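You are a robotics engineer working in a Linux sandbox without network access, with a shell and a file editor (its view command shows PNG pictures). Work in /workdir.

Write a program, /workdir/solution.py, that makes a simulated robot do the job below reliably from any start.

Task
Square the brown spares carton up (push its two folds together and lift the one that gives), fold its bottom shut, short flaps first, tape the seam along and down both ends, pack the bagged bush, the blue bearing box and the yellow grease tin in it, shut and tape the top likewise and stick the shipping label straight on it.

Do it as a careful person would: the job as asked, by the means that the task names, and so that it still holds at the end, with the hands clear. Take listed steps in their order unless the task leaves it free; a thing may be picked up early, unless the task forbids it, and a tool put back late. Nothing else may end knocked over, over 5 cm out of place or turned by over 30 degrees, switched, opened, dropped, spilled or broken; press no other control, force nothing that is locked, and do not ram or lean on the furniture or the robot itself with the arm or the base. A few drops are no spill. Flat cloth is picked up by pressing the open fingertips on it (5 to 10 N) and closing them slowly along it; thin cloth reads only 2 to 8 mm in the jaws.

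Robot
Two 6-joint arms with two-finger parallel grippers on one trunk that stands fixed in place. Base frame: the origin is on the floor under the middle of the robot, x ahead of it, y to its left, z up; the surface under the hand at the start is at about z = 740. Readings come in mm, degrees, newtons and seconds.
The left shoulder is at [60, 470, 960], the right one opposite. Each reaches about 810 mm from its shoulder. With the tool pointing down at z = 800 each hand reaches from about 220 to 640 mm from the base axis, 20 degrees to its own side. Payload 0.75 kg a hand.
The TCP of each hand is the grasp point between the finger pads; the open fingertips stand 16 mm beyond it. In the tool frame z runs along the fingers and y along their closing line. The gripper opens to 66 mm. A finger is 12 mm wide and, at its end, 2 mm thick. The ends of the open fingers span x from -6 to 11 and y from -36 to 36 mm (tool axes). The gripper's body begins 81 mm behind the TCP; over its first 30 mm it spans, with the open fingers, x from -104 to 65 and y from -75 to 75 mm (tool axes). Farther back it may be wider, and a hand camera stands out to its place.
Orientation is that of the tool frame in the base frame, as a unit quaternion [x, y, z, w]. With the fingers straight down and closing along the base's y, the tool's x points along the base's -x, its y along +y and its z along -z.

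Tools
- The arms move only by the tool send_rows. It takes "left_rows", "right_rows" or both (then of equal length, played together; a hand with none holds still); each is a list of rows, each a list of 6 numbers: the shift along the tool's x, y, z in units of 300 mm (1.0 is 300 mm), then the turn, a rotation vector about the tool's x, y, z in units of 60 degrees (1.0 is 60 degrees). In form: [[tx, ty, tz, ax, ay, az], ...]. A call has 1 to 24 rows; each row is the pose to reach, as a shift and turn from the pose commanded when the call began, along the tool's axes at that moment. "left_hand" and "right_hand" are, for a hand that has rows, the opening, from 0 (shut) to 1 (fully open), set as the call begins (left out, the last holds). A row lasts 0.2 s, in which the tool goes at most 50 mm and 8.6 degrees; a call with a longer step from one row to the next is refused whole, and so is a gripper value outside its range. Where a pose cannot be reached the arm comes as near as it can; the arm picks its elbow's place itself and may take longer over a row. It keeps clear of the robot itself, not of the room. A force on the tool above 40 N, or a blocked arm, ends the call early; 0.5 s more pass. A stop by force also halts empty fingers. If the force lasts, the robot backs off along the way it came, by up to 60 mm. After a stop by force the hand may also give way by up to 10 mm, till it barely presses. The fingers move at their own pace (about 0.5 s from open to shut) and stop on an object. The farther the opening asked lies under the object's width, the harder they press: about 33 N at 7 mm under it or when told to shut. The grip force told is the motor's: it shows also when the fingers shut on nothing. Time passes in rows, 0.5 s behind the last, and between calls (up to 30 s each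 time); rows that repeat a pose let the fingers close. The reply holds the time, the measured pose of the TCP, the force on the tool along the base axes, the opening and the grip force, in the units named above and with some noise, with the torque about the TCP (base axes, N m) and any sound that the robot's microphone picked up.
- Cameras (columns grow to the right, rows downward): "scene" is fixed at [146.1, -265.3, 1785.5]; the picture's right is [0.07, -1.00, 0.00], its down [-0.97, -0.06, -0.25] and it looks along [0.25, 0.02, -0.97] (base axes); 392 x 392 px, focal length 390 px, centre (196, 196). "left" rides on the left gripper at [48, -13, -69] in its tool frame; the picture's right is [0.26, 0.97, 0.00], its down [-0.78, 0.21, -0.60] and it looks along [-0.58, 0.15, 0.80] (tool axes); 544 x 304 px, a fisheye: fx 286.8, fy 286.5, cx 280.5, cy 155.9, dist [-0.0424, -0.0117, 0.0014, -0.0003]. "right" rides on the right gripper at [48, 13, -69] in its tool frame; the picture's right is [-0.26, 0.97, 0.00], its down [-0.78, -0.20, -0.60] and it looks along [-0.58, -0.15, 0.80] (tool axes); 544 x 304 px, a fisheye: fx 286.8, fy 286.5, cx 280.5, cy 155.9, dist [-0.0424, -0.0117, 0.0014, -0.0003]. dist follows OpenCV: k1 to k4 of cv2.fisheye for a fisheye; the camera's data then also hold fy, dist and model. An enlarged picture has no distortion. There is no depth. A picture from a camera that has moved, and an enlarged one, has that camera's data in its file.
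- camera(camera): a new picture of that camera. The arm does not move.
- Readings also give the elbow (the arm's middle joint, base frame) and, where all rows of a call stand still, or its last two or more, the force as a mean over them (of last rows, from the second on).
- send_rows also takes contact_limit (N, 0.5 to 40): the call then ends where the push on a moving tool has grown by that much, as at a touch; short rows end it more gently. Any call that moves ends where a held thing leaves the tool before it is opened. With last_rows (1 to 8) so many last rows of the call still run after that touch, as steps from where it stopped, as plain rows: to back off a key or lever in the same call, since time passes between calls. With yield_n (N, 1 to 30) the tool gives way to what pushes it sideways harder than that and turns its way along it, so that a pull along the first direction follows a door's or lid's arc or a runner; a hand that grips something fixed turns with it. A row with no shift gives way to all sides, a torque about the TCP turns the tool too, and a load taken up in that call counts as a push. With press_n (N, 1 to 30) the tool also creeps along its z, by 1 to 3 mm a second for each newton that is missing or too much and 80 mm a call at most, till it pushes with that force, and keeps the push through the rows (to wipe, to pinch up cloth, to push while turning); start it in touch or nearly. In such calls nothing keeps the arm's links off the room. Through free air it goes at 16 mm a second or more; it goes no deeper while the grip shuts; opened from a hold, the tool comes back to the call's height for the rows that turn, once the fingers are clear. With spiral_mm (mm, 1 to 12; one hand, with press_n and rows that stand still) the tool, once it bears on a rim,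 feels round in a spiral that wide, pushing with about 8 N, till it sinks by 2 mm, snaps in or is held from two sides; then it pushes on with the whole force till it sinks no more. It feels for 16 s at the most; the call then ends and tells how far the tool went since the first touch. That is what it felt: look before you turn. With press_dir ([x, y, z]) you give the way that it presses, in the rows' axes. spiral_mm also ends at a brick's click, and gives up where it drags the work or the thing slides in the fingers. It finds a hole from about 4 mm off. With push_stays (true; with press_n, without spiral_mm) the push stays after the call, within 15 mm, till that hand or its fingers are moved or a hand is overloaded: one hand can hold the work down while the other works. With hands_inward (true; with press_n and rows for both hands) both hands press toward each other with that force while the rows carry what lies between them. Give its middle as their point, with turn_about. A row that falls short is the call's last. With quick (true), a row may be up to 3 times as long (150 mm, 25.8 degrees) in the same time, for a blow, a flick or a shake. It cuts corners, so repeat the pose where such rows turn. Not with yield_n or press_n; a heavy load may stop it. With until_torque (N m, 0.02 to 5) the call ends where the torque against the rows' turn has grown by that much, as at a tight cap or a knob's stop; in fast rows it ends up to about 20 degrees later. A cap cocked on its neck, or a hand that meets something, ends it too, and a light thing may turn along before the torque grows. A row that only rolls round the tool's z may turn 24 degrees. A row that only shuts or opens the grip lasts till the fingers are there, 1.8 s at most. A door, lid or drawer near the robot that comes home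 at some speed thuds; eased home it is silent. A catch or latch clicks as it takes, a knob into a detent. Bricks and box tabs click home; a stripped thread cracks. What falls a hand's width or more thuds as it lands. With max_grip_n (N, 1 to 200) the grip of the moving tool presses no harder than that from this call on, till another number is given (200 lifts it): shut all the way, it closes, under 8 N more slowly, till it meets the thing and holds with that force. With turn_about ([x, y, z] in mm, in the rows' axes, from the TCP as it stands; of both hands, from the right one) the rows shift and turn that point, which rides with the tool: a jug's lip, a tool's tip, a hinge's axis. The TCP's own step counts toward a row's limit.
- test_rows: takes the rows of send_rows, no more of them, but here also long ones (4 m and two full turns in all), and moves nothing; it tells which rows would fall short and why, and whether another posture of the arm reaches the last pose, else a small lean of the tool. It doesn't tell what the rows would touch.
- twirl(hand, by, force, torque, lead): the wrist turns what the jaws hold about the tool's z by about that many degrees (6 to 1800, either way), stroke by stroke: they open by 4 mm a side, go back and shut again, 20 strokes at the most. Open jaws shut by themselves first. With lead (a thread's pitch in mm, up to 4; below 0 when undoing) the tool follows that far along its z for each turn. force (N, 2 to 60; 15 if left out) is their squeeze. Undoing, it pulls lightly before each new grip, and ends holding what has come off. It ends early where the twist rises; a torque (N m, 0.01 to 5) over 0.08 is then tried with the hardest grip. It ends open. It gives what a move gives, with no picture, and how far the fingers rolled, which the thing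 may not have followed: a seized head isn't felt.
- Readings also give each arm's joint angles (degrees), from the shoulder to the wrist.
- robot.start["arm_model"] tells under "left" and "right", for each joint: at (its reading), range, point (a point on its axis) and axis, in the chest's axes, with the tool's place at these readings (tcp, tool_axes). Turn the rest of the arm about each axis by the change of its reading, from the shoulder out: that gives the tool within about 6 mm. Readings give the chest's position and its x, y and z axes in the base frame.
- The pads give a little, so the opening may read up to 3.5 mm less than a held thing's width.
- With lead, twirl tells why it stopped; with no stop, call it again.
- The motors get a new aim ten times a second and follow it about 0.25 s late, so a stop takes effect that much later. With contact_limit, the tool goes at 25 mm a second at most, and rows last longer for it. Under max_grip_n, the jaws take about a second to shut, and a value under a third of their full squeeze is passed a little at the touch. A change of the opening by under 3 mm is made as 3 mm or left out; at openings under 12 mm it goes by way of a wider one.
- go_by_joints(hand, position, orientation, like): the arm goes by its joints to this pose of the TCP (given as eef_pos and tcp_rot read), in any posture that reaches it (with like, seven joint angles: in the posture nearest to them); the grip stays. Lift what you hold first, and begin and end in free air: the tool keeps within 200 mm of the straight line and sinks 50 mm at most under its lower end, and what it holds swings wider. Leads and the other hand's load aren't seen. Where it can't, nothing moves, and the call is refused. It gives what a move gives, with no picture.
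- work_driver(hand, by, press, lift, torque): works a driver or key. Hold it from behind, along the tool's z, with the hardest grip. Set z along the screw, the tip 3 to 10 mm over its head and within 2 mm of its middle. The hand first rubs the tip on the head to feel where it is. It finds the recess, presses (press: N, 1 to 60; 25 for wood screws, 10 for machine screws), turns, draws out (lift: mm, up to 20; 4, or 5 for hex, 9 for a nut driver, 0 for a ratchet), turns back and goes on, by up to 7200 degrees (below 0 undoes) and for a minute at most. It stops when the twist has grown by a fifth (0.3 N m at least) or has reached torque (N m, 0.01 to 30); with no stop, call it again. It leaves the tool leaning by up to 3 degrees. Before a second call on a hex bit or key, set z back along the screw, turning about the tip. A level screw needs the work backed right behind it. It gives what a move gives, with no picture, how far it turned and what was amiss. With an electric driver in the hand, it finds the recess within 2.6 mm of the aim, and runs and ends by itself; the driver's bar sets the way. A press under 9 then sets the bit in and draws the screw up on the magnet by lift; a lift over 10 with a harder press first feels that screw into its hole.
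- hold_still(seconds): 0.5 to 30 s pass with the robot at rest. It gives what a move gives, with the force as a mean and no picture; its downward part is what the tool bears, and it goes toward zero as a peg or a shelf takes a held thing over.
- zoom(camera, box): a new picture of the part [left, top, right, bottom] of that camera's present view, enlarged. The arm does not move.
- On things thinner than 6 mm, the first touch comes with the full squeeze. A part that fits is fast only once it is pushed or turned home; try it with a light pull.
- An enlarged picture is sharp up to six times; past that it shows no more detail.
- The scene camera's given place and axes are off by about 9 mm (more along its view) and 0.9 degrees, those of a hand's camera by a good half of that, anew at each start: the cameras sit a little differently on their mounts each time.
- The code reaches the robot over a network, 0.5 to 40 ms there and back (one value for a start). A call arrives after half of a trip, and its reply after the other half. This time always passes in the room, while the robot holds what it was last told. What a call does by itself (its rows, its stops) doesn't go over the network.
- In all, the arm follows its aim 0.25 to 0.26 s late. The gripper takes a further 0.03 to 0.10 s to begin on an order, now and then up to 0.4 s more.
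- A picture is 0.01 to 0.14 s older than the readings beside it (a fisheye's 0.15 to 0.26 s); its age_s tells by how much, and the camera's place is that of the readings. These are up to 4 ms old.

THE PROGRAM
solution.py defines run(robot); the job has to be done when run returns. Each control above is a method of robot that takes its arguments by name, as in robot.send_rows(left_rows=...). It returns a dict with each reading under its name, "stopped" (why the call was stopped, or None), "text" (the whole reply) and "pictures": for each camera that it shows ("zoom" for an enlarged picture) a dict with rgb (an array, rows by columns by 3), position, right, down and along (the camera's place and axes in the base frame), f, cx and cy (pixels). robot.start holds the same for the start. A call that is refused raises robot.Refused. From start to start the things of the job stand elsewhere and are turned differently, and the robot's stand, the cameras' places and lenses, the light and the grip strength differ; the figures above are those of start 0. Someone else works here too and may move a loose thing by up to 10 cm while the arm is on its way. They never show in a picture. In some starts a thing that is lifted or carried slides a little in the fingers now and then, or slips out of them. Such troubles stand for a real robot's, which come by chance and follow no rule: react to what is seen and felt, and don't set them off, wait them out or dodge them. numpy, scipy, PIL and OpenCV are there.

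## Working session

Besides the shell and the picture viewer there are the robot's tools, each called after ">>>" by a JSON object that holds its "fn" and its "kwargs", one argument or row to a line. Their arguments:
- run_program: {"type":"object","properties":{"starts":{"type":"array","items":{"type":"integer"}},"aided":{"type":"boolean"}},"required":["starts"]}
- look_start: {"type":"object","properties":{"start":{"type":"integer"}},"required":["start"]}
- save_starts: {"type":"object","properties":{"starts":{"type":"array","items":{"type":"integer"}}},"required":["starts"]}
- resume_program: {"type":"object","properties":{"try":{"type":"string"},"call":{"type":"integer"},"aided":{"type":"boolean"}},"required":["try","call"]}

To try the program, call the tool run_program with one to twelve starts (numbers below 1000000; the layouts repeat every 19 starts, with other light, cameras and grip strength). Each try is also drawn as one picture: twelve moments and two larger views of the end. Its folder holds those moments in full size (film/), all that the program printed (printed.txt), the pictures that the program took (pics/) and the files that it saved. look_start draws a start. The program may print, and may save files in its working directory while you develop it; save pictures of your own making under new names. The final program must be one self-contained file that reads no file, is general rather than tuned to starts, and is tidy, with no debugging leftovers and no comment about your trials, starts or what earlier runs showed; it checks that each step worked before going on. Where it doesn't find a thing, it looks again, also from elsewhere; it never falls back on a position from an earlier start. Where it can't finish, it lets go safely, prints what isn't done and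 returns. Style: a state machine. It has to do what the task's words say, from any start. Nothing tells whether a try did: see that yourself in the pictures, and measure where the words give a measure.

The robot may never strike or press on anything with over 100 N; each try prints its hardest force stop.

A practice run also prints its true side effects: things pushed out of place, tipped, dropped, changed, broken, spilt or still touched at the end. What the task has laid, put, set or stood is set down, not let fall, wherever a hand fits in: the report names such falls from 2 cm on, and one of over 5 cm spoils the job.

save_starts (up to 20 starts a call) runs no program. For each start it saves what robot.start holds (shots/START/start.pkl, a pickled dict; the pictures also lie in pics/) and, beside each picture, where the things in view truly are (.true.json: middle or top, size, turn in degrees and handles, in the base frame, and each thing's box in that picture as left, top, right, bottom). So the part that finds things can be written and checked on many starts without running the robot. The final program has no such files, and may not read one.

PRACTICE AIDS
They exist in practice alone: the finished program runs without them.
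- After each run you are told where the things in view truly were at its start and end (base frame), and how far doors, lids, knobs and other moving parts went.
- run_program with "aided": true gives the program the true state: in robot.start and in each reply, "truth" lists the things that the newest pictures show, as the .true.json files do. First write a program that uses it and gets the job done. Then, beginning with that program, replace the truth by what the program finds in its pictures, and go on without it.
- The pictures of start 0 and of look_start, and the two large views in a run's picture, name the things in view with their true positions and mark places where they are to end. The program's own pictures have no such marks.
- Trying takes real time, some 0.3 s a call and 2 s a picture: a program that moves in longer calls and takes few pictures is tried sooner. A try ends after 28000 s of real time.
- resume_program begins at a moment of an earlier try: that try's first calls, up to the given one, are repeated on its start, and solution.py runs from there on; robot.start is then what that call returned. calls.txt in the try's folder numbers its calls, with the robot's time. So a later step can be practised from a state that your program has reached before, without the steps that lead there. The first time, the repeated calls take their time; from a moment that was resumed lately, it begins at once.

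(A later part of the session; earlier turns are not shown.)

```bash
cd /workdir; cat dev/p8_tool.py
```

```text
# ---------------------------------------------------------------- the tape gun

ROLLER, ROLLER_RADIUS, GUN_WEIGHT = V(104, -60, 0), 12.0, 5.0
GUN = V([0, 0, 0, 56], [90, -48, 0, 30], [-110, -27, 0, 18], [-172, -27, 0, 18])  # the gun as balls
HANDLE = (19.5, 24.5)  # what the jaws read on its handle
WALL = END + ROLLER_RADIUS  # from the carton's middle to the roller on an end wall
TAIL = 57.0  # how far the tape runs down each end
LAST_LEAN = 59.0  # the gun's lean on the last wall; with less, its blade meets the wall before its roller
GUN_REACH = 566.0  # with the wrist farther out, the shoulder cannot lift the gun


def gun_blocks(gun):
    return [block(gun @ shift(x, y), *size) for x, y, size in
            ((0, 0, (108, 58)), (80, -42, (76, 62, 54)), (-120, -27, (140, 24, 30)))]


def gun_grip(tilt):
    return shift(-72, -27, -11) @ turn(y=-tilt) @ DOWN @ turn(z=180)


GRIP = gun_grip(35)  # the hand's pose on the gun while it tapes


def gun_at(y, z, lean):
    """The gun on its roller in a stance's frame, ready to roll to the left."""
    return shift(0, y, z) @ turn(x=-lean) @ facing((0, 0, 0), -X, -Y) @ shift(*-ROLLER)


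def gun_push(gun, grip, force=NO_PUSH):
    """What the hand exerts to bear the gun and to press its roller with this force."""
    hand = (gun @ grip)[:3, 3]
    torque = np.cross(apply(gun, ROLLER) - hand, force) + np.cross(apply(gun, V(-12, -10, 0)) - hand, GUN_WEIGHT * Z)
    return np.r_[force + GUN_WEIGHT * Z, torque / 1000]


def stroke_way(stance, top, lean):
    """The hand's way along the seam and back in outline, where the gun leans so on the first wall."""
    points = [(-WALL - 55, 45, 0), (-WALL - 30, -TAIL, lean), (-WALL, -TAIL, lean), (-WALL, 5, lean), (-WALL, 14, lean + 10), (-130, 17, -10),
              (-124, 19, 0), (-115, 15, 10), (10, 12, 18), (121, 12, 22), (WALL + 6, 8, LAST_LEAN), (WALL + 6, -TAIL, LAST_LEAN),
              (WALL, -TAIL, 22), (WALL + 24, -TAIL, 45), (WALL + 30, 50, 30), (0, 70, 15), (-WALL - 55, 45, 0)]
    return [stance @ gun_at(y, top + z, tilt) @ GRIP for y, z, tilt in points]


def gun_approach(gun, grip=GRIP):
    return [shift(z=130) @ gun @ grip, shift(z=30) @ gun @ grip @ shift(z=-30), gun @ grip]


def gun_transit(gun, end, x, y, z):
    """The hand's way from above the lying gun to the pose end. It rolls while it points down, so that the gun hangs in the jaws."""
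    lifted = gun_approach(gun)[0]
    upright = facing((0, 0, 0), -Z, lifted[:3, 1])
    swing = (bearing(end[:3, 1]) - bearing(upright[:3, 1])) % 360
    return [lifted] + [shift(x, y, z) @ turn(z=swing * t) @ upright for t in np.linspace(0, 1, 4)] + [end]


def plan_gun(arm, gun, stance, top, blocks):
    """The lean on the first wall and the transit that suit the stroke best, and the joints above the gun; None if nothing does."""
    _, q = rate(arm, gun_approach(gun), blocks, 45)
    wrists = V(*[apply(T, -WRIST * Z) - SHOULDER['right'] - arm.base for T in stroke_way(stance, top, -35)])
    if q is None or gap(hand_hull(gun @ GRIP, 45), [TRUNK]) < 8 or norm(wrists[:, :2], axis=1).max() > GUN_REACH:
        return None
    arm.load = carried(inv(GRIP), GUN)
    stroking, lean = min((rate(arm, stroke_way(stance, top, lean), blocks, 22)[0] + abs(lean + 35) / 2, lean) for lean in (-45, -35, -25))
    first = stroke_way(stance, top, lean)[0]
    moving, via = min((rate(arm, gun_transit(gun, first, *via), blocks + [carton_block(stance, top + 20)], 22, q)[0] + via[2] / 10, via)
                      for via in itertools.product((340, 400), (-520, -580), (960, 1030, 1100)))
    arm.load = NO_LOAD
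    say('   gun', lean, via, *[round(min(c, 999)) for c in (moving - 90, stroking)])  # DEV
    return (lean, via, q) if stroking + moving < np.inf else None


def handy_gun_places(gun, table, blocks, sweep):
    """Places for the gun, clear of the blocks and the sweep, where the hand has room to take it for taping; the nearest first."""
    places = [level(x, y, GUN_LEVEL, 10) for x in range(420, 541, 20) for y in range(-740, -559, 20)]
    places = [T for T in places if gap(hand_hull(T @ GRIP, 45), [TRUNK]) > 15 and gap(carried(T, GUN), blocks) > 20
              and inside(table, carried(T, GUN)).min() > 25 and gap(sweep, gun_blocks(T)) > ELBOW_ROOM + 15]
    return sorted(places, key=lambda T: norm(T[:2, 3] - gun[:2, 3]))


def grasp_gun(rig, gun, grip=GRIP):
    """From above the gun, close the right hand on its handle."""
    way = gun_approach(gun, grip)
    rig.move({'right': way[1]}, grip={'right': 45})
    rig.settle(['right'])
    rig.move({'right': way[2]}, step=10, push={'right': -2 * Z})
    show(rig, 'at', ['right'])  # DEV
    rig.grip({'right': 0}, 6)
    expect(HANDLE[0] < rig.width('right') < HANDLE[1], "the jaws missed the tape gun's handle")
    rig.arm['right'].load = carried(inv(grip), GUN)
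    rig.move({'right': shift(z=30) @ gun @ grip}, step=8, push={'right': gun_push(gun, grip)})


def release_gun(rig, gun, grip=GRIP):
    """From above its place, lay the gun down and let go."""
    way = gun_approach(gun, grip)
    rig.move({'right': shift(z=35) @ way[2]}, step=25, swing=5, push={'right': gun_push(gun, grip)})
    rig.move({'right': way[2]}, step=6, push={'right': NO_PUSH})
    show(rig, 'down', ['right'])  # DEV
    rig.arm['right'].load = NO_LOAD
    rig.move({'right': way[2:] * 3 + way[1::-1]}, step=20, grip={'right': 45})


def shift_gun(rig, gun, goal, blocks):
    """Lift the gun a little, with a hand that stands more upright, and lay it down at the goal."""
    def make(tilt):
        down, up = (gun_approach(T, gun_grip(tilt)) for T in (gun, goal))
        return down + [shift(z=35) @ down[-1], shift(z=35) @ up[-1]] + up[::-1]

    (tilt,), q = choose(rig.arm['right'], make, [(20,), (10,), (0,)], blocks, 45)
    travel(rig, 'right', q, blocks + gun_blocks(gun))
    grasp_gun(rig, gun, gun_grip(tilt))
    release_gun(rig, goal, gun_grip(tilt))


def corner_hold(stance, top, lift=0.0):
    """The left hand on the far flap's corner, out of the gun's way."""
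    head = V(sin(40), cos(40), 0)
    return stance @ tips_at(V(58, 85, top + 3 + lift), -head * sin(58) - Z * cos(58), V(head[1], -head[0], 0))


class Stroke:
    """The gun's roller, led over a carton by its y, its height over the top and the gun's lean."""

    def __init__(self, rig, stance, top, grip):
        self.rig, self.stance, self.top, self.grip = rig, stance, top, grip
        self.width = rig.width('right')

    def go(self, points, force=(0, 0), step=4):
        guns = [self.stance @ gun_at(y, self.top + z, lean) for y, z, lean in points]
        push = gun_push(guns[-1], self.grip, self.stance[:3, :3] @ V(0, *force))
        self.rig.move({'right': [gun @ self.grip for gun in guns]}, step=step, swing=5, push={'right': push})
        say('#', self.rig.robot.n, V(*points[-1]), V(*force), 'roller', self.roller(), 'w', self.rig.width('right'), 'felt %.1f' % self.felt(np.sign(points[-1][0])), 'L', apply(inv(self.stance), self.rig.pose('left')[:3, 3]).round())  # DEV

    def roller(self):
        return apply(inv(self.stance) @ self.rig.pose('right') @ inv(self.grip), ROLLER) - self.top * Z

    def felt(self, side):
        """The roller's push on an end wall, from the twist in the wrist."""
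        tool = self.rig.pose('right')
        free, pressing = (gun_push(tool @ inv(self.grip), self.grip, -side * force * self.stance[:3, 1])[3:] @ tool[:3, 2]
                          for force in (0, 1))
        return (-V(*self.rig.reading['right_torque']) @ tool[:3, 2] - free) / (pressing - free)

    def on_wall(self, side, y, heights, lean):
        """Roll along an end wall, hard enough for the tape to stick but not to pry the jaws open; returns the wall's y."""
        push, wall = 5.0, None
        for z in heights:
            for _ in range(5):
                self.go([(y, z, lean)] * 2, (-side * push, 0))
                felt = self.felt(side)
                if felt < 2:
                    y -= side * 5
                    continue
                wall = wall or self.roller()[1] + side * felt
                if felt > 4.9 or self.rig.width('right') > self.width + 0.5:
                    break
                push = min(push + min(1.2 * (5.4 - felt), 2.5), 12)
            expect(wall, "the roller does not meet the carton's end")
        return wall

    def on_top(self, *points):
        """Roll along the top to each y and lean, always at the height at which the roller bears."""
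        for y, lean in points:
            self.go([(y, np.clip(self.roller()[2], 2, 22), lean)], (0, -9), 8)

    def run(self, lean):
        """Tape up the right end, along the seam and down the left end, and cut; the left hand holds the carton."""
        rig, stance, top = self.rig, self.stance, self.top
        rig.stay(['left'], push={'left': -16 * Z})
        self.go([(-WALL - 30, -TAIL, lean)], step=15)
        self.go([(-WALL - 6, -TAIL, lean)], step=6)
        off = np.clip(self.on_wall(-1, -WALL, (-TAIL, -40, -20, -4), lean) + WALL, -8, 8)
        self.go([(off - WALL, 5, lean), (off - WALL, 14, lean + 10), (off - 124, 19, 0), (off - 108, 19, 10)])
        self.go([(off - 108, 14, 10)] * 3, (0, -9))
        self.on_top((-75, 14), (-30, 17), (10, 18))
        rig.move({'left': shift(*stance[:3, :3] @ V(0, 5, 25)) @ rig.aim('left')}, step=10, push={'left': NO_PUSH})
        rig.move({'left': [corner_hold(stance, top, 30), corner_hold(stance, top, 8)]}, step=20, swing=3, grip={'left': 20})
        rig.move({'left': corner_hold(stance, top)}, step=5)
        rig.stay(['left'], push={'left': -16 * Z})
        self.on_top((50, 20), (90, 22), (off + 129, 22))
        self.go([(off + 129, 14, 26)])
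        self.go([(off + WALL, 12, 45), (off + WALL + 6, 8, LAST_LEAN), (off + WALL + 6, -14, LAST_LEAN)])
        wall = self.on_wall(1, off + WALL, (-14, -30, -45, -TAIL), LAST_LEAN)
        self.go([(wall + 2, -TAIL, 37), (wall + 6, 5 - TAIL, 22)], (-3, 0))
        self.go([(wall + 24, 5 - TAIL, 45)], step=5)
        self.go([(wall + 30, -20, 45), (wall + 30, 50, 30)], step=8)
        self.go([(0, 70, 15), (-WALL - 55, 45, 0)], step=25)


# ---------------------------------------------------------------- the things to pack

FLOOR, PACKING_LEAN = 2 * CARD, 28
# places in the carton: clear of the short flaps' sweep, and turned so that the hand has the most room between the walls
BERTHS = {BUSH: level(-28, 31, FLOOR, 127.5), BOX: level(30, 0, FLOOR, 315), TIN: level(-28, -36, FLOOR, 232.5)}


def item_block(name, pose):
    width, height = ITEMS[name]
    return block(pose @ shift(z=height / 2), *[width] * (1 + (name == BOX)), height)


def item_grip(name, turned, lean):
    height = ITEMS[name][1]
    tips = height / 3
    return turn(z=turned) @ shift(z=(height + tips) / 2) @ turn(y=-lean) @ DOWN @ shift(-3, 0, (height - tips) / 2 - 16)


def in_carton(pose):
    return pose[2, 3] > TABLE + 1


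def item_way(hand, name, pose, grip, looking):
    """The hand's way down to a thing at this pose; it begins clear of the carton, or where the camera sees the thing."""
    T = pose @ grip
    if in_carton(pose):
        return [shift(z=2 * OPEN_END - 30) @ T, shift(z=30) @ T, T]
    return [aimed(hand, T, pose[:3, 3], 215) if looking else shift(z=90) @ T, shift(z=35) @ T, T]


def plan_carry(arm, name, source, target, blocks):
    """The least awkward grips on a thing at its old and its new place, each with the joints above it; None if there are none."""
    def rated(pose, lean, step, looking):
        grips = [item_grip(name, turned, lean) for turned in range(0, 360, step)]
        return min(((*rate(arm, item_way(arm.hand, name, pose, grip, looking), blocks, 66 if looking else ITEMS[name][0] + 8), grip)
                    for grip in grips), key=lambda entry: entry[0])

    best = np.inf, None
    for lean in (PACKING_LEAN,) if in_carton(target) else (0, 15, 30):
        pick = rated(source, lean, 90 if name == BOX else 30, True)
        put = pick[1] is not None and rated(target, lean, 360 if in_carton(target) else 90 if name == BOX else 30, False)
        if put and pick[0] + put[0] < best[0]:
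            best = pick[0] + put[0], (pick[:0:-1], put[:0:-1])
    say('CARRY', arm.hand, name, round(min(best[0], 999)), *[w[1].round() for w in best[1] or []])  # DEV
    return best[1]


def grasp_item(rig, hand, name, way):
    rig.move({hand: way[1]}, step=25)
    rig.settle([hand])
    rig.move({hand: way[2]}, step=10)
    show(rig, 'at', [hand])  # DEV
    expect(rig.pose(hand)[2, 3] - way[2][2, 3] < 8, f'the fingers came down on the {name}')
    rig.grip({hand: 0}, 5)
    expect(-8 < rig.width(hand) - ITEMS[name][0] < 5, f'the jaws missed the {name}')
    rig.arm[hand].load = V([0, 0, 10, 36])
    rig.move({hand: way[1::-1]}, step=20)


def release_item(rig, hand, name, way):
    rig.move({hand: way[1]}, step=20)
    rig.settle([hand], 3, 1)
    rig.move({hand: shift(z=-3) @ way[2]}, step=6)
    show(rig, 'down', [hand])  # DEV
    expect(rig.pose(hand)[2, 3] - way[2][2, 3] < 12, f'the {name} came down on something')
    rig.arm[hand].load = NO_LOAD
    rig.grip({hand: rig.width(hand) + 10})
    rig.move({hand: way[1::-1]}, step=20)


# ---------------------------------------------------------------- the label

PINCH = -45.0  # where the jaws take the label's free end


def label_pinch(label, x, z, flip, aside, pitch):
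    """The fingertips at x and z from the label's pinched spot, one over the other."""
    return label @ shift(PINCH + x, 0, z) @ turn(z=aside) @ tips_at(V(0, 0, 0), V(cos(pitch), 0, -sin(pitch)), flip * V(sin(pitch), 0, cos(pitch)))


def peeling_way(label, *hold):
    return [label_pinch(label, x, z, *hold) for x, z in ((-40, 70), (-40, 0), (0, 0), (-15, 25), (-65, 80), (-65, 170))]


def laying_way(label, *hold):
    return [label_pinch(label, x, z, *hold, pitch) for x, z, pitch in
            ((25, 110, 25), (25, 60, 25), (15, 35, 25), (8, 12, 27), (8, 17, 27), (-25, 17, 27), (-85, 80, 27))]


def dab_at(label, x, z, lean, flip):
    """The right fingertips over a line across the label."""
    return label @ tips_at(V(x, 0, z + 5 * sin(lean)), V(-sin(lean), 0, -cos(lean)), flip * Y)


def dab(rig, label, x, *hold):
    """Press the label down with the right fingertips, and keep them there."""
    if rig.arm['right'].push.any():
        rig.move({'right': shift(z=15) @ rig.aim('right')}, step=8, push={'right': NO_PUSH})
    rig.move({'right': dab_at(label, x, 16, *hold)}, step=20)
    rig.move({'right': dab_at(label, x, 0, *hold)}, step=6)
    rig.stay(['right'], push={'right': -8 * Z})
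```

```bash
cd /workdir; cat dev/p9_job.py
```

```text
# ---------------------------------------------------------------- the job

LOOKOUTS = [V(x, y, TABLE) for x, y in ((350, 170), (380, -620), (520, 120), (330, -60), (500, -380), (300, -780), (300, 300))]
FROM_ABOVE = [V(0, 0, -1), V(0.4, 0, -1), V(0.3, 0.5, -1), V(0.3, -0.5, -1)]
STEPS = ['square the carton', 'shut and tape its bottom', *(f'pack the {name}' for name in ITEMS), 'shut and tape its top', 'stick the label on']
TRIES, VISITS = 4, 16  # the most troubles in a state, and the most times that it is entered


class Job:
    """The state machine: each state looks, acts, checks and returns the next state."""

    def __init__(self, robot):
        self.rig = Rig(robot)
        self.calibrated = False
        self.done, self.troubles, self.troubled = set(), Counter(), False
        self.table = self.label = self.gun = None
        self.leaflet, self.feeder, self.items = [], [], {}
        self.place, self.angle, self.plan = None, FLAT, None  # the lying carton, and where it is to be squared
        self.stance, self.work = None, None  # the standing carton, and where it should stand
        self.top, self.folds = 2 * OPEN_END - FLAP + CARD, np.zeros(4)  # its upper end: height when shut, flaps' angles
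        self.gun_home = None  # where the gun lay before it was first touched
        self.stroke = None  # while the gun is in the hand: where it was taken, its transit and its first lean
        self.held = None  # hand, name and way back of a thing to pack
        self.label_hold = None
        self.strips = 0

    # ------------------------------------------------------------ what stands where

    @property
    def upper_end(self):
        return 'bottom' if self.top > 150 else 'top'

    def blocks(self, *without):
        """The obstacles on the table besides the carton."""
        things = {name: [item_block(name, pose)] for name, pose in self.items.items()}
        things.update(leaflet=self.leaflet, feeder=self.feeder, gun=[] if self.gun is None else gun_blocks(self.gun))
        return [part for name, parts in things.items() if name not in without for part in parts]

    def carton(self):
        if self.stance is not None:
            return [carton_block(self.stance, self.top + (FLAP if min(self.folds) < 80 else 0))]
        return [] if self.place is None else [tube_block(self.place, self.angle)]

    def park(self, hands=HANDS):
        for hand in hands:
            travel(self.rig, hand, parked(self.rig.arm[hand]), self.blocks() + self.carton())

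    def views(self, near, size, hands):
        """Pictures of a place and then of the whole table, from ever more standpoints."""
        if near is not None:
            yield self.rig.look(near, size)
        yield self.rig.see('scene')
        for point in [near] * (near is not None) + LOOKOUTS:
            hand = min(hands, key=lambda hand: norm(point - SHOULDER[hand]))
            with suppress(Trouble):
                yield look_from(self.rig, hand, point, FROM_ABOVE, 380, self.blocks() + self.carton())

    def seek(self, what, find, near=None, size=400, hands=HANDS):
        """What find() makes out in the first picture that shows it."""
        for view in self.views(near, size, hands):
            found = find(view)
            if found is not None:
                return found
        raise Trouble(f'the {what} is not to be seen')

    def locate_flat(self):
        self.park()
        self.place = self.seek('flat carton', flat_carton)
        self.place = self.seek('flat carton', flat_carton, lying(*self.place, FLAT)[:3, 3], 620)

    def locate_tube(self, angles):
        self.park()
        found = self.seek('carton', lambda view: find_tube(view, self.place, angles), lying(*self.place, 60)[:3, 3], 620)
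        self.place, self.angle = found[:3], found[3]
        say('TUBE', found); tr(self.rig)  # DEV

    def locate_carton(self):
        self.park()
        self.stance = self.seek('carton', lambda view: find_stance(view, self.stance, self.top, self.folds),
                                self.stance[:3, 3] + Z * self.top * 0.7, 520)
        check_stance(self)  # DEV

    def locate_item(self, name):
        near = self.items[name][:3, 3] if name in self.items else None
        self.items[name] = self.seek(name, lambda view: find_item(view, name, self.table), near)
        check_item(self, name)  # DEV

    def locate_label(self):
        rough = self.seek('label', lambda view: find_label(view, level(500, 0, TABLE + FEEDER_HEIGHT), 600, 900))
        self.label = self.seek('label', lambda view: find_label(view, rough, 240, 240), rough[:3, 3], 260)
        self.feeder = [block(self.label @ shift(26, 0, -FEEDER_HEIGHT / 2), 118, 120, FEEDER_HEIGHT)]

    def locate_gun(self):
        """Find the gun, and look at it again from close above."""
        def find(view):
            return find_gun(view, self.table)

        if self.gun is None:
            self.gun = self.seek('tape gun', find, hands=['right'])
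        found = find(look_from(self.rig, 'right', apply(self.gun, V(-30, -10, 0)), FROM_ABOVE, 330, self.blocks() + self.carton()))
        if found is None:
            self.gun = None
            raise Trouble('the tape gun is not where it was')
        self.gun = found
        check_gun(self)  # DEV

    def free_spots(self, name, sweep):
        """Places on the table for a thing that both hands reach, clear of the sweep and of all else; the best first."""
        blocks, spots = [TRUNK, *self.blocks(name), *self.carton()], []
        for spot in grid(level(380, 100), 320, 400, 16).reshape(-1, 3):
            room = min(gap(np.r_[spot + 20 * Z, 36][None], blocks), norm((sweep - spot)[:, :2], axis=1).min() - 30)
            if room > 15 and inside(self.table, spot) > 36 and norm(spot - self.items[name][:3, 3]) > 25:
                spots.append((norm(spot[:2] - V(320, 40)) + 4 * max(0, 45 - room), *spot[:2]))
        return [level(x, y, TABLE, 15) for _, x, y in sorted(spots)]

    def plan_packing(self, name, source):
        stance = self.work if self.stance is None else self.stance
        berth = stance @ BERTHS[name]
        plan = plan_carry(self.rig.arm['right'], name, source, berth, self.blocks(name) + open_carton(stance, 2 * SHUT_END + FLAP - CARD))
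        return plan and (berth, plan)

    def carry(self, hand, name, target, plan):
        """Take a thing from its place to the target, if a close look shows it where it is expected."""
        rig, source, ((pick, above), (put, over)) = self.rig, self.items[name], plan
        blocks = self.blocks() + self.carton()
        travel(rig, hand, above, blocks)
        rig.grip({hand: 66}, 2)
        if not in_carton(source):
            seen = find_item(rig.see(hand), name, self.table, source)
            expect(seen is not None, f'the {name} is not where it was')
            self.items[name] = seen = level(*seen[:2, 3], TABLE, heading(source) + (name == BOX) * wrap(heading(seen) - heading(source), 90))
            check_item(self, name)  # DEV
            expect(norm(seen[:2, 3] - source[:2, 3]) < 25, f'the {name} has been moved')
            source = seen
        way = item_way(hand, name, source, pick, True)
        self.held = hand, name, way
        grasp_item(rig, hand, name, way)
        travel(rig, hand, over, self.blocks(name) + self.carton())
        release_item(rig, hand, name, item_way(hand, name, target, put, False))
        self.held, self.items[name] = None, target

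    def set_aside(self, name, sweep):
        """Move a thing to a free spot; if there is one, to one from which the right hand can pack it."""
        source, spots = self.items[name], self.free_spots(name, sweep)
        for spot in itertools.chain((spot for spot in spots[:60:3] if self.plan_packing(name, spot)), spots[:90:9]):
            for hand in sorted(HANDS, key=lambda hand: norm(source[:3, 3] - SHOULDER[hand])):
                plan = plan_carry(self.rig.arm[hand], name, source, spot, self.blocks(name) + self.carton())
                if plan:
                    say('ASIDE', name, hand, source[:2, 3], spot[:2, 3])  # DEV
                    return self.carry(hand, name, spot, plan)
        raise Trouble(f'the {name} cannot be moved')

    def plan_taping(self, gun, stance):
        return plan_gun(self.rig.arm['right'], gun, stance, self.top, self.blocks('gun', *ITEMS))

    def move_gun(self, goal):
        say('NUDGE', self.gun[:2, 3], round(heading(self.gun)), '->', goal[:2, 3], round(heading(goal)))  # DEV
        self.gun_home = self.gun if self.gun_home is None else self.gun_home
        shift_gun(self.rig, self.gun, goal, self.blocks('gun') + self.carton())
        self.gun = goal

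    def set_gun_handy(self, stance, sweep):
        places = handy_gun_places(self.gun, self.table, self.blocks('gun') + self.carton(), sweep)
        goal = next((T for T in places[:6] if self.plan_taping(T, stance)), None)
        expect(goal is not None, 'there is no way to lead the tape gun over the carton')
        self.move_gun(goal)

    # ------------------------------------------------------------ states: getting ready

    def survey(self):
        self.park()
        views = [self.rig.see(camera) for camera in ('scene', *HANDS)]
        self.table = find_table(views)
        self.locate_label()
        self.leaflet = leaflet_blocks(find_leaflet(views[0], self.label))
        self.locate_flat()
        if not self.calibrated:
            return self.calibrate
        self.gun = find_gun(views[2], self.table)
        self.locate_gun()
        for name in ITEMS:
            self.locate_item(name)
        return self.make_room

    def calibrate(self):
        calibrate(self.rig, self.place, self.blocks())
        self.calibrated = True
        return self.survey

    def make_room(self):
        """Move the gun, the things to pack and the flat carton until there is room to open the carton."""
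        self.locate_flat()
        self.work = plan_stance(self.rig, self.table, self.blocks(*ITEMS))
        loose = [(50, gun_blocks(self.gun))] + [(12, [item_block(*item)]) for item in self.items.items()]
        goal, _ = self.plan = plan_squaring(self.rig, self.place, self.table, self.blocks('gun', *ITEMS), loose)
        sweep = np.vstack([squaring_sweep(*self.plan), drag_sweep(self.place, goal), np.pad(work_room(self.work), ((0, 0), (0, 1)))])
        if gap(squaring_sweep(*self.plan), gun_blocks(self.gun)) < ELBOW_ROOM or not self.plan_taping(self.gun, self.work):
            self.locate_gun()
            self.set_gun_handy(self.work, sweep)
            return self.make_room
        for name, pose in self.items.items():
            if gap(sweep, [item_block(name, pose)]) < ELBOW_ROOM:
                self.locate_item(name)
                self.set_aside(name, sweep[sweep[:, 2] < TABLE + 70, :3])
                return self.make_room
        if np.array_equal(goal, self.place):
            return self.square
        drag_flat(self.rig, self.place, goal, self.blocks())
        before = self.place
        self.locate_flat()
        expect(norm(self.place - goal) < norm(before - goal) - 2, 'the flat carton does not follow the hand')
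        return self.make_room

    # ------------------------------------------------------------ states: the carton

    def square(self):
        if self.angle == FLAT and self.troubles['square'] == 0:
            slide = self.plan[1]
        else:
            self.locate_tube((FLAT, 45, 85))
            if self.angle < 15:
                self.angle = FLAT
            slide = next((s for s in (0, 45, 90, 135) if gap(squaring_sweep(self.place, s), self.blocks()) > 6), 0)
        if self.angle < 72:
            self.place, self.angle = square_carton(self.rig, self.place, self.angle, slide, self.blocks()), 85
            self.locate_tube((85, 50))
        expect(72 < self.angle < 108, 'the carton springs back from square')
        self.done.add('square the carton')
        return self.stand_up

    def stand_up(self):
        """Stand the carton on its top flaps."""
        if self.troubles['stand_up']:
            self.locate_tube((85,))
        middle = lying(*self.place, self.angle)[:3, 3]
        turn_carton(self.rig, level(*middle[:2], TABLE, self.place[2]), self.work, *STANDING_UP, self.blocks())
        self.stance = self.work
        return self.fold_shorts

    def fold_shorts(self):
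        if self.astray():
            return self.fold_shorts
        fold_short_flaps(self.rig, self.stance, self.top, self.blocks())
        self.folds = V(42, 0, 42, 0)
        return self.crease_shorts

    def crease_shorts(self):
        for flap, side in ((0, 1), (2, -1)):
            if self.folds[flap] < 90:
                if self.astray():
                    return self.crease_shorts
                crease_short_flap(self.rig, self.stance, self.top, side, self.blocks())
                self.folds[flap] = 95
        return self.ready_gun

    def astray(self):
        """Look at the carton, and set it back on its place if it has wandered; tells whether it had. After a trouble, less will do."""
        self.locate_carton()
        off, (far, askew), self.troubled = local(self.work, self.stance), (15, 5) if self.troubled else (45, 15), False
        if norm(off[:2]) < far and abs(off[5] - 3) < askew:
            return False
        below, above = OPEN_END if self.upper_end == 'bottom' else SHUT_END, OPEN_END if min(self.folds) < 80 else SHUT_END
        say('ASTRAY', off)  # DEV
        turn_carton(self.rig, self.stance, self.work, (BACK, below, above), 0, (0, 20), self.blocks())
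        self.stance = self.work
        return True

    def ready_gun(self):
        """Before the left hand is tied up, see that carton and gun lie so that the right hand can tape."""
        if self.astray():
            return self.ready_gun
        self.locate_gun()
        if self.plan_taping(self.gun, self.stance):
            return self.fold_longs
        self.set_gun_handy(self.stance, work_room(self.stance))
        return self.ready_gun

    def fold_longs(self):
        self.locate_carton()
        fold_long_flaps(self.rig, self.stance, self.top, self.blocks())
        self.folds[:] = 90
        return self.take_gun

    # ------------------------------------------------------------ states: the tape

    def take_gun(self):
        """The left hand holds the flaps down meanwhile."""
        rig = self.rig
        self.locate_gun()
        plan = self.plan_taping(self.gun, self.stance)
        expect(plan, 'the tape gun does not lie handy')
        lean, via, above = plan
        travel(rig, 'right', above, self.blocks() + self.carton())
        self.gun_home = self.gun if self.gun_home is None else self.gun_home
        way = gun_transit(self.gun, stroke_way(self.stance, self.top, lean)[0], *via)
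        grasp_gun(rig, self.gun)
        self.stroke, self.gun = (self.gun, way, lean), None
        rig.move({'right': way}, step=25, swing=5.5, push={'right': gun_push(way[-1] @ inv(GRIP), GRIP)})
        return self.tape

    def tape(self):
        rig = self.rig
        rig.stay(['right'], 1)
        seen = gun_in_hand(rig.see('right'), rig.pose('right'), GRIP)
        expect(seen is not None and HANDLE[0] < rig.width('right') < HANDLE[1], 'the tape gun has slipped in the jaws')
        say('   gun in hand: roller', apply(GRIP @ inv(seen), ROLLER) - ROLLER); inhand(rig, seen)  # DEV
        self.strips += 1
        Stroke(rig, self.stance, self.top, seen).run(self.stroke[2])
        return self.return_gun

    def return_gun(self):
        rig, (place, way, _) = self.rig, self.stroke
        rig.move({'right': way[::-1]}, step=25, swing=5.5, push={'right': gun_push(place, GRIP)})
        release_gun(rig, place)
        self.gun, self.stroke = place, None
        self.let_go('left')
        return self.check_tape

    def restore_gun(self):
        """See that the gun lies where it lay at first."""
        self.locate_gun()
        off = local(self.gun_home, self.gun)
        if norm(off[:2]) < 25 and abs(off[5]) < 12:
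            return self.take_label
        self.move_gun(self.gun_home)
        return self.restore_gun

    def check_tape(self):
        self.locate_carton()
        view = self.rig.look(self.stance[:3, 3] + Z * self.top, 330)
        keep(view, 'seam%d' % self.rig.robot.n)  # DEV
        shares = [taped(view, self.stance @ shift(z=self.top) @ turn(z=90), 2 * END - 12)]
        for hand, side in SIDE.items():
            wall = self.stance @ facing((0, side * END, self.top - 25), side * Y, X)
            directions = [self.stance[:3, :3] @ V(x, -side, -0.7) for x in (0, 0.35, -0.35, 0.7)]
            view = look_from(self.rig, hand, wall[:3, 3], directions, 230, self.blocks() + self.carton())
            keep(view, 'wall%d' % self.rig.robot.n)  # DEV
            shares.append(taped(view, wall, 40))
        say('TAPE', V(*shares) * 100)  # DEV
        if shares[0] < 0.5:
            expect(self.strips < 3, 'the tape does not hold')
            return self.ready_gun
        self.done.add(f'shut and tape its {self.upper_end}')
        self.strips = 0
        return self.turn_over if self.upper_end == 'bottom' else self.restore_gun

    def turn_over(self):
        if self.astray():
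            return self.turn_over
        turn_carton(self.rig, self.stance, self.work, *TURNING_OVER, self.blocks())
        self.stance, self.top, self.folds = self.work, 2 * SHUT_END, np.zeros(4)
        return self.pack

    # ------------------------------------------------------------ states: the contents

    def pack(self):
        """Pack the next thing, or first bring it within the right hand's reach."""
        left = [name for name in ITEMS if f'pack the {name}' not in self.done]
        if not left:
            return self.fold_shorts
        if self.astray():
            return self.pack
        name = left[0]
        self.locate_item(name)
        plan = self.plan_packing(name, self.items[name])
        if not plan:
            self.set_aside(name, work_room(self.stance))
            return self.pack
        self.carry('right', name, *plan)
        self.park(); pic(self.rig, 'packed%d' % self.rig.robot.n, plan[0][:3, 3], 300); check_item(self, name)  # DEV
        self.done.add(f'pack the {name}')
        return self.pack

    # ------------------------------------------------------------ states: the label

    def label_spot(self, across):
        return self.stance @ shift(across, 0, self.top) @ turn(z=-90)

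    def take_label(self):
        rig, arm = self.rig, self.rig.arm['left']
        if self.astray():
            return self.take_label
        self.locate_label()
        blocks = self.blocks('feeder') + self.carton()

        def make(flip, aside, pitch, across):
            return peeling_way(self.label, flip, aside, pitch) + laying_way(self.label_spot(across), flip, aside)[:2]

        options = itertools.product((1, -1), (0, -12, -24, -36), (25, 37, 49), (42, -42))
        (flip, aside, pitch, across), q = choose(arm, make, options, blocks, 28, lambda flip, aside, pitch, across: pitch - 25 - 2 * aside)
        way, self.label_hold = make(flip, aside, pitch, across), (flip, aside, across)
        travel(rig, 'left', q, blocks + self.feeder)
        rig.move({'left': way[1]}, step=20, grip={'left': 28})
        rig.settle(['left'])
        rig.move({'left': way[2]}, step=8)
        rig.grip({'left': 0}, 5)
        rig.move({'left': way[3]}, step=6)
        rig.move({'left': way[4]}, step=10)
        rig.move({'left': way[5:7]}, step=25)
        return self.stick_label

    def stick_label(self):
        rig, (*hold, across) = self.rig, self.label_hold
        spot = self.label_spot(across)
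        rig.settle(['left'])
        pic(rig, 'label', spot[:3, 3] + 80 * Z, 300); keep(rig.see('left'), 'label_l'); check_label(self, spot)  # DEV
        way = laying_way(spot, *hold)

        def make(*dabbing):
            return [dab_at(spot, x, z, *dabbing) for x, z in ((130, 90), (40, 30), (40, 0), (-50, 0))]

        dabbing, q = choose(rig.arm['right'], make, itertools.product((15, 30), (1, -1)), self.blocks(), 50)
        travel(rig, 'right', q, self.blocks() + self.carton())
        rig.grip({'right': 50}, 2)
        rig.move({'left': way[1:4]}, step=7)
        for x in (40, 15):
            dab(rig, spot, x, *dabbing)
        rig.move({'left': way[4]}, step=2, grip={'left': 14})
        rig.move({'left': way[5]}, step=5)
        rig.move({'left': way[6]}, step=20)
        self.label_hold = None
        for x in (-8, -30, -50):
            dab(rig, spot, x, *dabbing)
        rig.move({'right': shift(z=20) @ rig.aim('right')}, step=8, push={'right': NO_PUSH})
        withdraw(rig, 'right')
        return self.check_label

    def check_label(self):
        self.locate_carton()
        lid = self.stance @ shift(z=self.top)
        label = self.seek('label', lambda view: find_label(view, lid @ turn(z=90), 280, 210), lid[:3, 3], 330)
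        off = local(lid, label)
        say('LABEL', off); pic(self.rig, 'end', lid[:3, 3], 330); check_label(self, lid)  # DEV
        expect(abs(wrap(off[5], 90)) < 6, 'the label is askew')
        self.park()
        self.done.add('stick the label on')
        return None

    # ------------------------------------------------------------ troubles

    def let_go(self, hand):
        """Take a hand off whatever it presses or holds."""
        rig, arm = self.rig, self.rig.arm[hand]
        if arm.push.any():
            with suppress(Trouble):
                rig.move({hand: shift(z=-20 * np.sign(arm.push[2])) @ arm.aim}, step=10, push={hand: NO_PUSH})
        if rig.reading[hand + '_grasp_force'] > 5:
            with suppress(Trouble):
                rig.grip({hand: rig.width(hand) + 12})
        arm.load = NO_LOAD
        if arm.pose[2, 3] < TABLE + 300:
            withdraw(rig, hand)

    def put_down(self):
        """Lay what a hand still carries back where it was taken."""
        rig = self.rig
        if self.stroke and rig.width('right') > 10:
            place, way, _ = self.stroke
            nearest = int(np.argmin([norm(local(rig.aim('right'), T)) for T in way]))
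            rig.move({'right': [shift(z=40) @ rig.aim('right')] + way[nearest::-1]}, step=15, swing=5, push={'right': gun_push(place, GRIP)})
            release_gun(rig, place)
        if self.held and rig.width(self.held[0]) > 25 and len(rig.arm[self.held[0]].load):
            hand, name, way = self.held
            withdraw(rig, hand, 100)
            travel(rig, hand, choose(rig.arm[hand], lambda: way, [()], [])[1], self.blocks(name) + self.carton())
            release_item(rig, hand, name, way)

    def recover(self, state, trouble):
        """Let go safely after a trouble; returns the state to go on from, or None."""
        print(f'{state.__name__}: {trouble}')
        self.troubles[state.__name__] += 1
        self.troubled = True
        with suppress(Trouble):
            self.put_down()
        self.stroke = self.held = None
        for hand in HANDS[::-1]:
            self.let_go(hand)
            with suppress(Trouble):
                self.park([hand])
        if self.troubles[state.__name__] >= TRIES:
            return self.take_label if state == self.restore_gun else None
        return {self.fold_longs: self.ready_gun, self.take_gun: self.ready_gun, self.tape: self.check_tape,
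                self.return_gun: self.check_tape, self.stick_label: self.check_label}.get(state, state)


def run(robot):
    job = Job(robot)
    state, visits = job.survey, Counter()
    while state and visits[state] < VISITS:
        visits[state] += 1
        try:
            state = state()
        except Trouble as trouble:
            state = job.recover(state, trouble)
    left = [step for step in STEPS if step not in job.done]
    print('Not done: ' + '; '.join(left) if left else 'Done.')
```

```bash
cd /workdir; cat dev/p1_geo.py dev/p4_plan.py
```

```text
import itertools
from collections import Counter
from contextlib import suppress
from functools import cached_property

import cv2
import numpy as np
from numpy.linalg import inv, norm
from scipy import ndimage
from scipy.optimize import least_squares
from scipy.spatial.transform import Rotation

# ---------------------------------------------------------------- geometry (mm, degrees, 4x4 poses)

HANDS = ('left', 'right')
TABLE = 740.0


def V(*a):
    return np.array(a, float)


X, Y, Z = np.eye(3)


def unit(v):
    return np.asarray(v, float) / norm(v)


def sin(a):
    return np.sin(np.radians(a))


def cos(a):
    return np.cos(np.radians(a))


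def wrap(a, period=360):
    return (a + period / 2) % period - period / 2


def bearing(v):
    return np.degrees(np.arctan2(v[1], v[0]))


def shift(x=0.0, y=0.0, z=0.0):
    T = np.eye(4)
    T[:3, 3] = x, y, z
    return T


def turn(x=0.0, y=0.0, z=0.0):
    T = np.eye(4)
    T[:3, :3] = cv2.Rodrigues(np.radians(V(x, y, z)))[0]
    return T


def small(v):
    return shift(*v[:3]) @ turn(*v[3:6])


def rotvec(R):
    return np.degrees(Rotation.from_matrix(R[:3, :3]).as_rotvec())


def local(A, B):
    """Shift and turn from pose A to pose B along A's axes."""
    D = inv(A) @ B
    return np.r_[D[:3, 3], rotvec(D)]


def apply(T, points):
    return np.asarray(points, float) @ T[:3, :3].T + T[:3, 3]


def facing(point, z, y):
    """Pose at the point with this z axis and its y axis as near to y as can be."""
    T = shift(*point)
    z = unit(z)
    x = unit(np.cross(y, z))
    T[:3, :3] = np.column_stack([x, np.cross(z, x), z])
    return T


def level(x, y, z=TABLE, yaw=0.0):
    return shift(x, y, z) @ turn(z=yaw)


def heading(T):
    return bearing(T[:2, 0])


DOWN = turn(y=180)



# ---------------------------------------------------------------- keeping clear of things

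HULL = V(*[(x, y, -96, 14) for x in (7, -7) for y in (63, -63)], [0, 28, -97, 23], [0, -28, -97, 23], [0, 0, -135, 32], [0, 0, -168, 33], [0, 0, -200, 38],
         [-70, 0, -135, 24], [-40, 0, -135, 20], [48, 0, -75, 20],
         *[(-92, y, z, 13) for y in (10, -10) for z in (-117, -153)])  # the hand as balls: x, y, z, radius
PARK = {'left': shift(280, 470, 1050) @ DOWN, 'right': shift(170, -720, 1050) @ DOWN}


def block(pose, *size):
    """An obstacle about this pose: a box by its three sizes, or a drum by its width and height."""
    return inv(pose), V(*size) / 2


TABLE_TOP, TRUNK = block(shift(400, 0, TABLE - 500), 3000, 3000, 1000), block(shift(-72, 0, 800), 500, 1210, 64)


def gap(balls, blocks):
    """Least distance between the balls (x, y, z and maybe a radius) and the blocks."""
    least = np.inf
    for frame, half in blocks:
        p = np.abs(apply(frame, balls[:, :3]))
        p = (p if len(half) == 3 else np.c_[norm(p[:, :2], axis=1), p[:, 2]]) - half
        least = min(least, (norm(np.maximum(p, 0), axis=1) + np.minimum(p.max(1), 0) - balls[:, 3:].sum(1)).min())
    return least


def apart(some, others):
    return (norm(some[:, None, :3] - others[:, :3], axis=2) - some[:, None, 3] - others[:, 3]).min()


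def carried(pose, balls):
    return np.c_[apply(pose, balls[:, :3]), balls[:, 3:]]


def skin(quads, step=30):
    """Points all over the quads, as balls of no size."""
    rows = [np.linspace(a + (d - a) * t, b + (c - b) * t, int(norm(b - a) / step) + 2)
            for a, b, c, d in quads for t in np.linspace(0, 1, int(norm(d - a) / step) + 2)]
    return np.pad(np.vstack(rows), ((0, 0), (0, 1)))


def hand_hull(tool, opening=66):
    """Balls that fill the hand; the last four are its fingertips."""
    fingers = [(2, side * (opening / 2 + radius * 0.6), z, radius)
               for z, radius in ((-58, 19), (-32, 14), (-10, 9), (8, 6)) for side in (1, -1)]
    return carried(tool, np.vstack([HULL, fingers]))


def hull(arm, q, opening):
    """Balls that fill the load, the forearm and the hand at these joint readings."""
    _, elbow, fore, _, tool = links(arm.hand, q + arm.offset)
    forearm = np.c_[np.linspace(elbow[:3, 3], fore[:3, 3], 6), np.full(6, 38)]
    return np.vstack([carried(tool, arm.load), forearm, hand_hull(tool, opening)]) + np.r_[arm.base, 0]


def dense(way, step=35, swing=10):
    out = [way[0]]
    for A, B in zip(way, way[1:]):
        leg = local(A, B)
        count = int(max(norm(leg[:3]) / step, norm(leg[3:]) / swing)) + 1
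        out += [A @ small(leg * j / count) for j in range(1, count + 1)]
    return out


def rate(arm, way, blocks, opening=66, start=None):
    """How awkward the way is in the arm's best posture for it, and the joints at its start."""
    way, best = dense(way), (np.inf, None)
    for first in [q - arm.offset for q in inverse(arm.hand, shift(*-arm.base) @ way[0])] if start is None else [start]:
        path = [first]
        for T in way:
            path.append(arm.solve(T, path[-1], 4))
            if path[-1] is None:
                break
        else:
            path = np.array(path[1:])
            balls = np.array([hull(arm, q, opening) for q in path])
            room = min(gap(balls.reshape(-1, 4), [TRUNK, *blocks]), gap(balls[:, len(arm.load):-4].reshape(-1, 4), [TABLE_TOP]))
            jolt = np.abs(np.diff(path, axis=0)).max(initial=0)
            cost = (2 * jolt + 2 * max(0, 25 - np.abs(path[:, 4]).min()) + max(0, 20 - min(map(margin, path)))
                    + 2 * max(0, 32 - path[:, 2].min()) + 0.05 * np.abs(path[:, 3:]).mean(0).sum() + 4 * max(0, 20 - room))
            if room > 0 and jolt < 60 and cost < best[0]:
                best = cost, path[0]
    return best


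def best_of(arm, make, options, blocks, opening=66, dislike=lambda *option: 0):
    """Of the ways make(*option), the least awkward: its cost, its option and the joints at its start."""
    rated = [(rate(arm, make(*option), blocks, opening), option) for option in options]
    return min(((cost + dislike(*option), option, q) for (cost, q), option in rated), key=lambda entry: entry[0])


def choose(arm, make, *terms):
    cost, option, q = best_of(arm, make, *terms)
    expect(q is not None, f'the {arm.hand} arm finds no clear way to do it')
    say('CHOSE', arm.hand, make.__qualname__.replace('.<locals>', ''), V(*option), round(cost), q.round())  # DEV
    return option, q


def choose_both(rig, make, options, blocks):
    """The least awkward ways make(hand, *option) on which the shut hands keep apart; the joints at their starts."""
    rated = [[(*rate(rig.arm[hand], way, blocks, 0), way) for way in (make(hand, *option) for option in options[hand])]
             for hand in HANDS]
    best = np.inf, None
    for left, right in itertools.product(*rated):
        room = min(apart(hand_hull(A, 0), hand_hull(right[2][min(i, len(right[2]) - 1)], 0)) for i, A in enumerate(left[2]))
        cost = left[0] + right[0] + 3 * max(0, 20 - room)
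        if room > 3 and cost < best[0]:
            best = cost, (left, right)
    expect(best[1], 'the arms find no clear way to do it')
    say('CHOSE both', round(best[0]), *[(r.index(e) if 0 else round(e[0]), e[1].round()) for r, e in zip(rated, best[1])])  # DEV
    return ({hand: entry[i] for hand, entry in zip(HANDS, best[1])} for i in (2, 1))


def parked(arm):
    return arm.solve(PARK[arm.hand], V(0, 0, 90, 0, 90, 0))


def travel(rig, hand, q, blocks):
    """Go through free air to the joint readings q, by way of higher places where needed."""
    arm, other = rig.arm[hand], rig.arm[HANDS[hand == 'left']]
    other = hull(other, other.read, rig.width(other.hand))

    def room(a, b):
        balls = np.vstack([hull(arm, a + (b - a) * t, rig.width(hand))
                           for t in np.linspace(0, 1, int(np.abs(b - a).max() / 8) + 3)[1:-1]])
        return min(gap(balls, [TABLE_TOP, TRUNK, *blocks]), apart(balls, other))

    def raised(p, by):
        return V(p[0], max(p[1] - by, -60), *p[2:])

    here, park = arm.goal, parked(arm)
    if np.abs(q - here).max() < 1:
        return
    routes = [[q]] + [[raised(p, by), q] for by in (15, 30) for p in (here, q)]
    routes += [[raised(here, by), raised(q, by), q] for by in (15, 30, 45)] + [[park, q], [raised(here, 30), park, raised(q, 30), q]]
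    best = None
    for route in routes:
        least = min(room(a, b) for a, b in zip([here] + route, route))
        if best is None or least > best[0] + 3:
            best = least, route
        if least > 20:
            break
    if best[0] < 15: say('TRAVEL', hand, 'room', round(best[0]), len(best[1]))  # DEV
    expect(best[0] > 0, f'the {hand} arm finds no clear way there')
    for p in best[1]:
        rig.jump(hand, p)


def withdraw(rig, hand, by=70):
    """Take the hand off whatever it touches."""
    here = rig.aim(hand)
    for T in (shift(z=by) @ here @ shift(z=-20), shift(z=by / 2) @ here @ shift(z=-by / 2), here @ shift(z=-by)):
        with suppress(Trouble):
            return rig.move({hand: T}, step=15, push={hand: NO_PUSH})


def aimed(hand, T, target, distance):
    """The pose T, shifted so that the hand's camera has the target in clear view at this distance."""
    return shift(*target - apply(T, LENS[hand][:3, 3] + SIGHT[hand] * distance)) @ T


def look_from(rig, hand, target, directions, distance, blocks):
    """A picture of the target from the hand's camera, along one of the directions."""
    def make(roll, *direction):
        return [aimed(hand, facing((0, 0, 0), direction, V(cos(roll), sin(roll), 0)) @ inv(facing((0, 0, 0), SIGHT[hand], Y)), target, distance)]

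    _, q = choose(rig.arm[hand], make, [(roll, *d) for roll in range(0, 360, 30) for d in directions], blocks)
    travel(rig, hand, q, blocks)
    rig.grip({hand: 66}, 2)
    return rig.see(hand)
```

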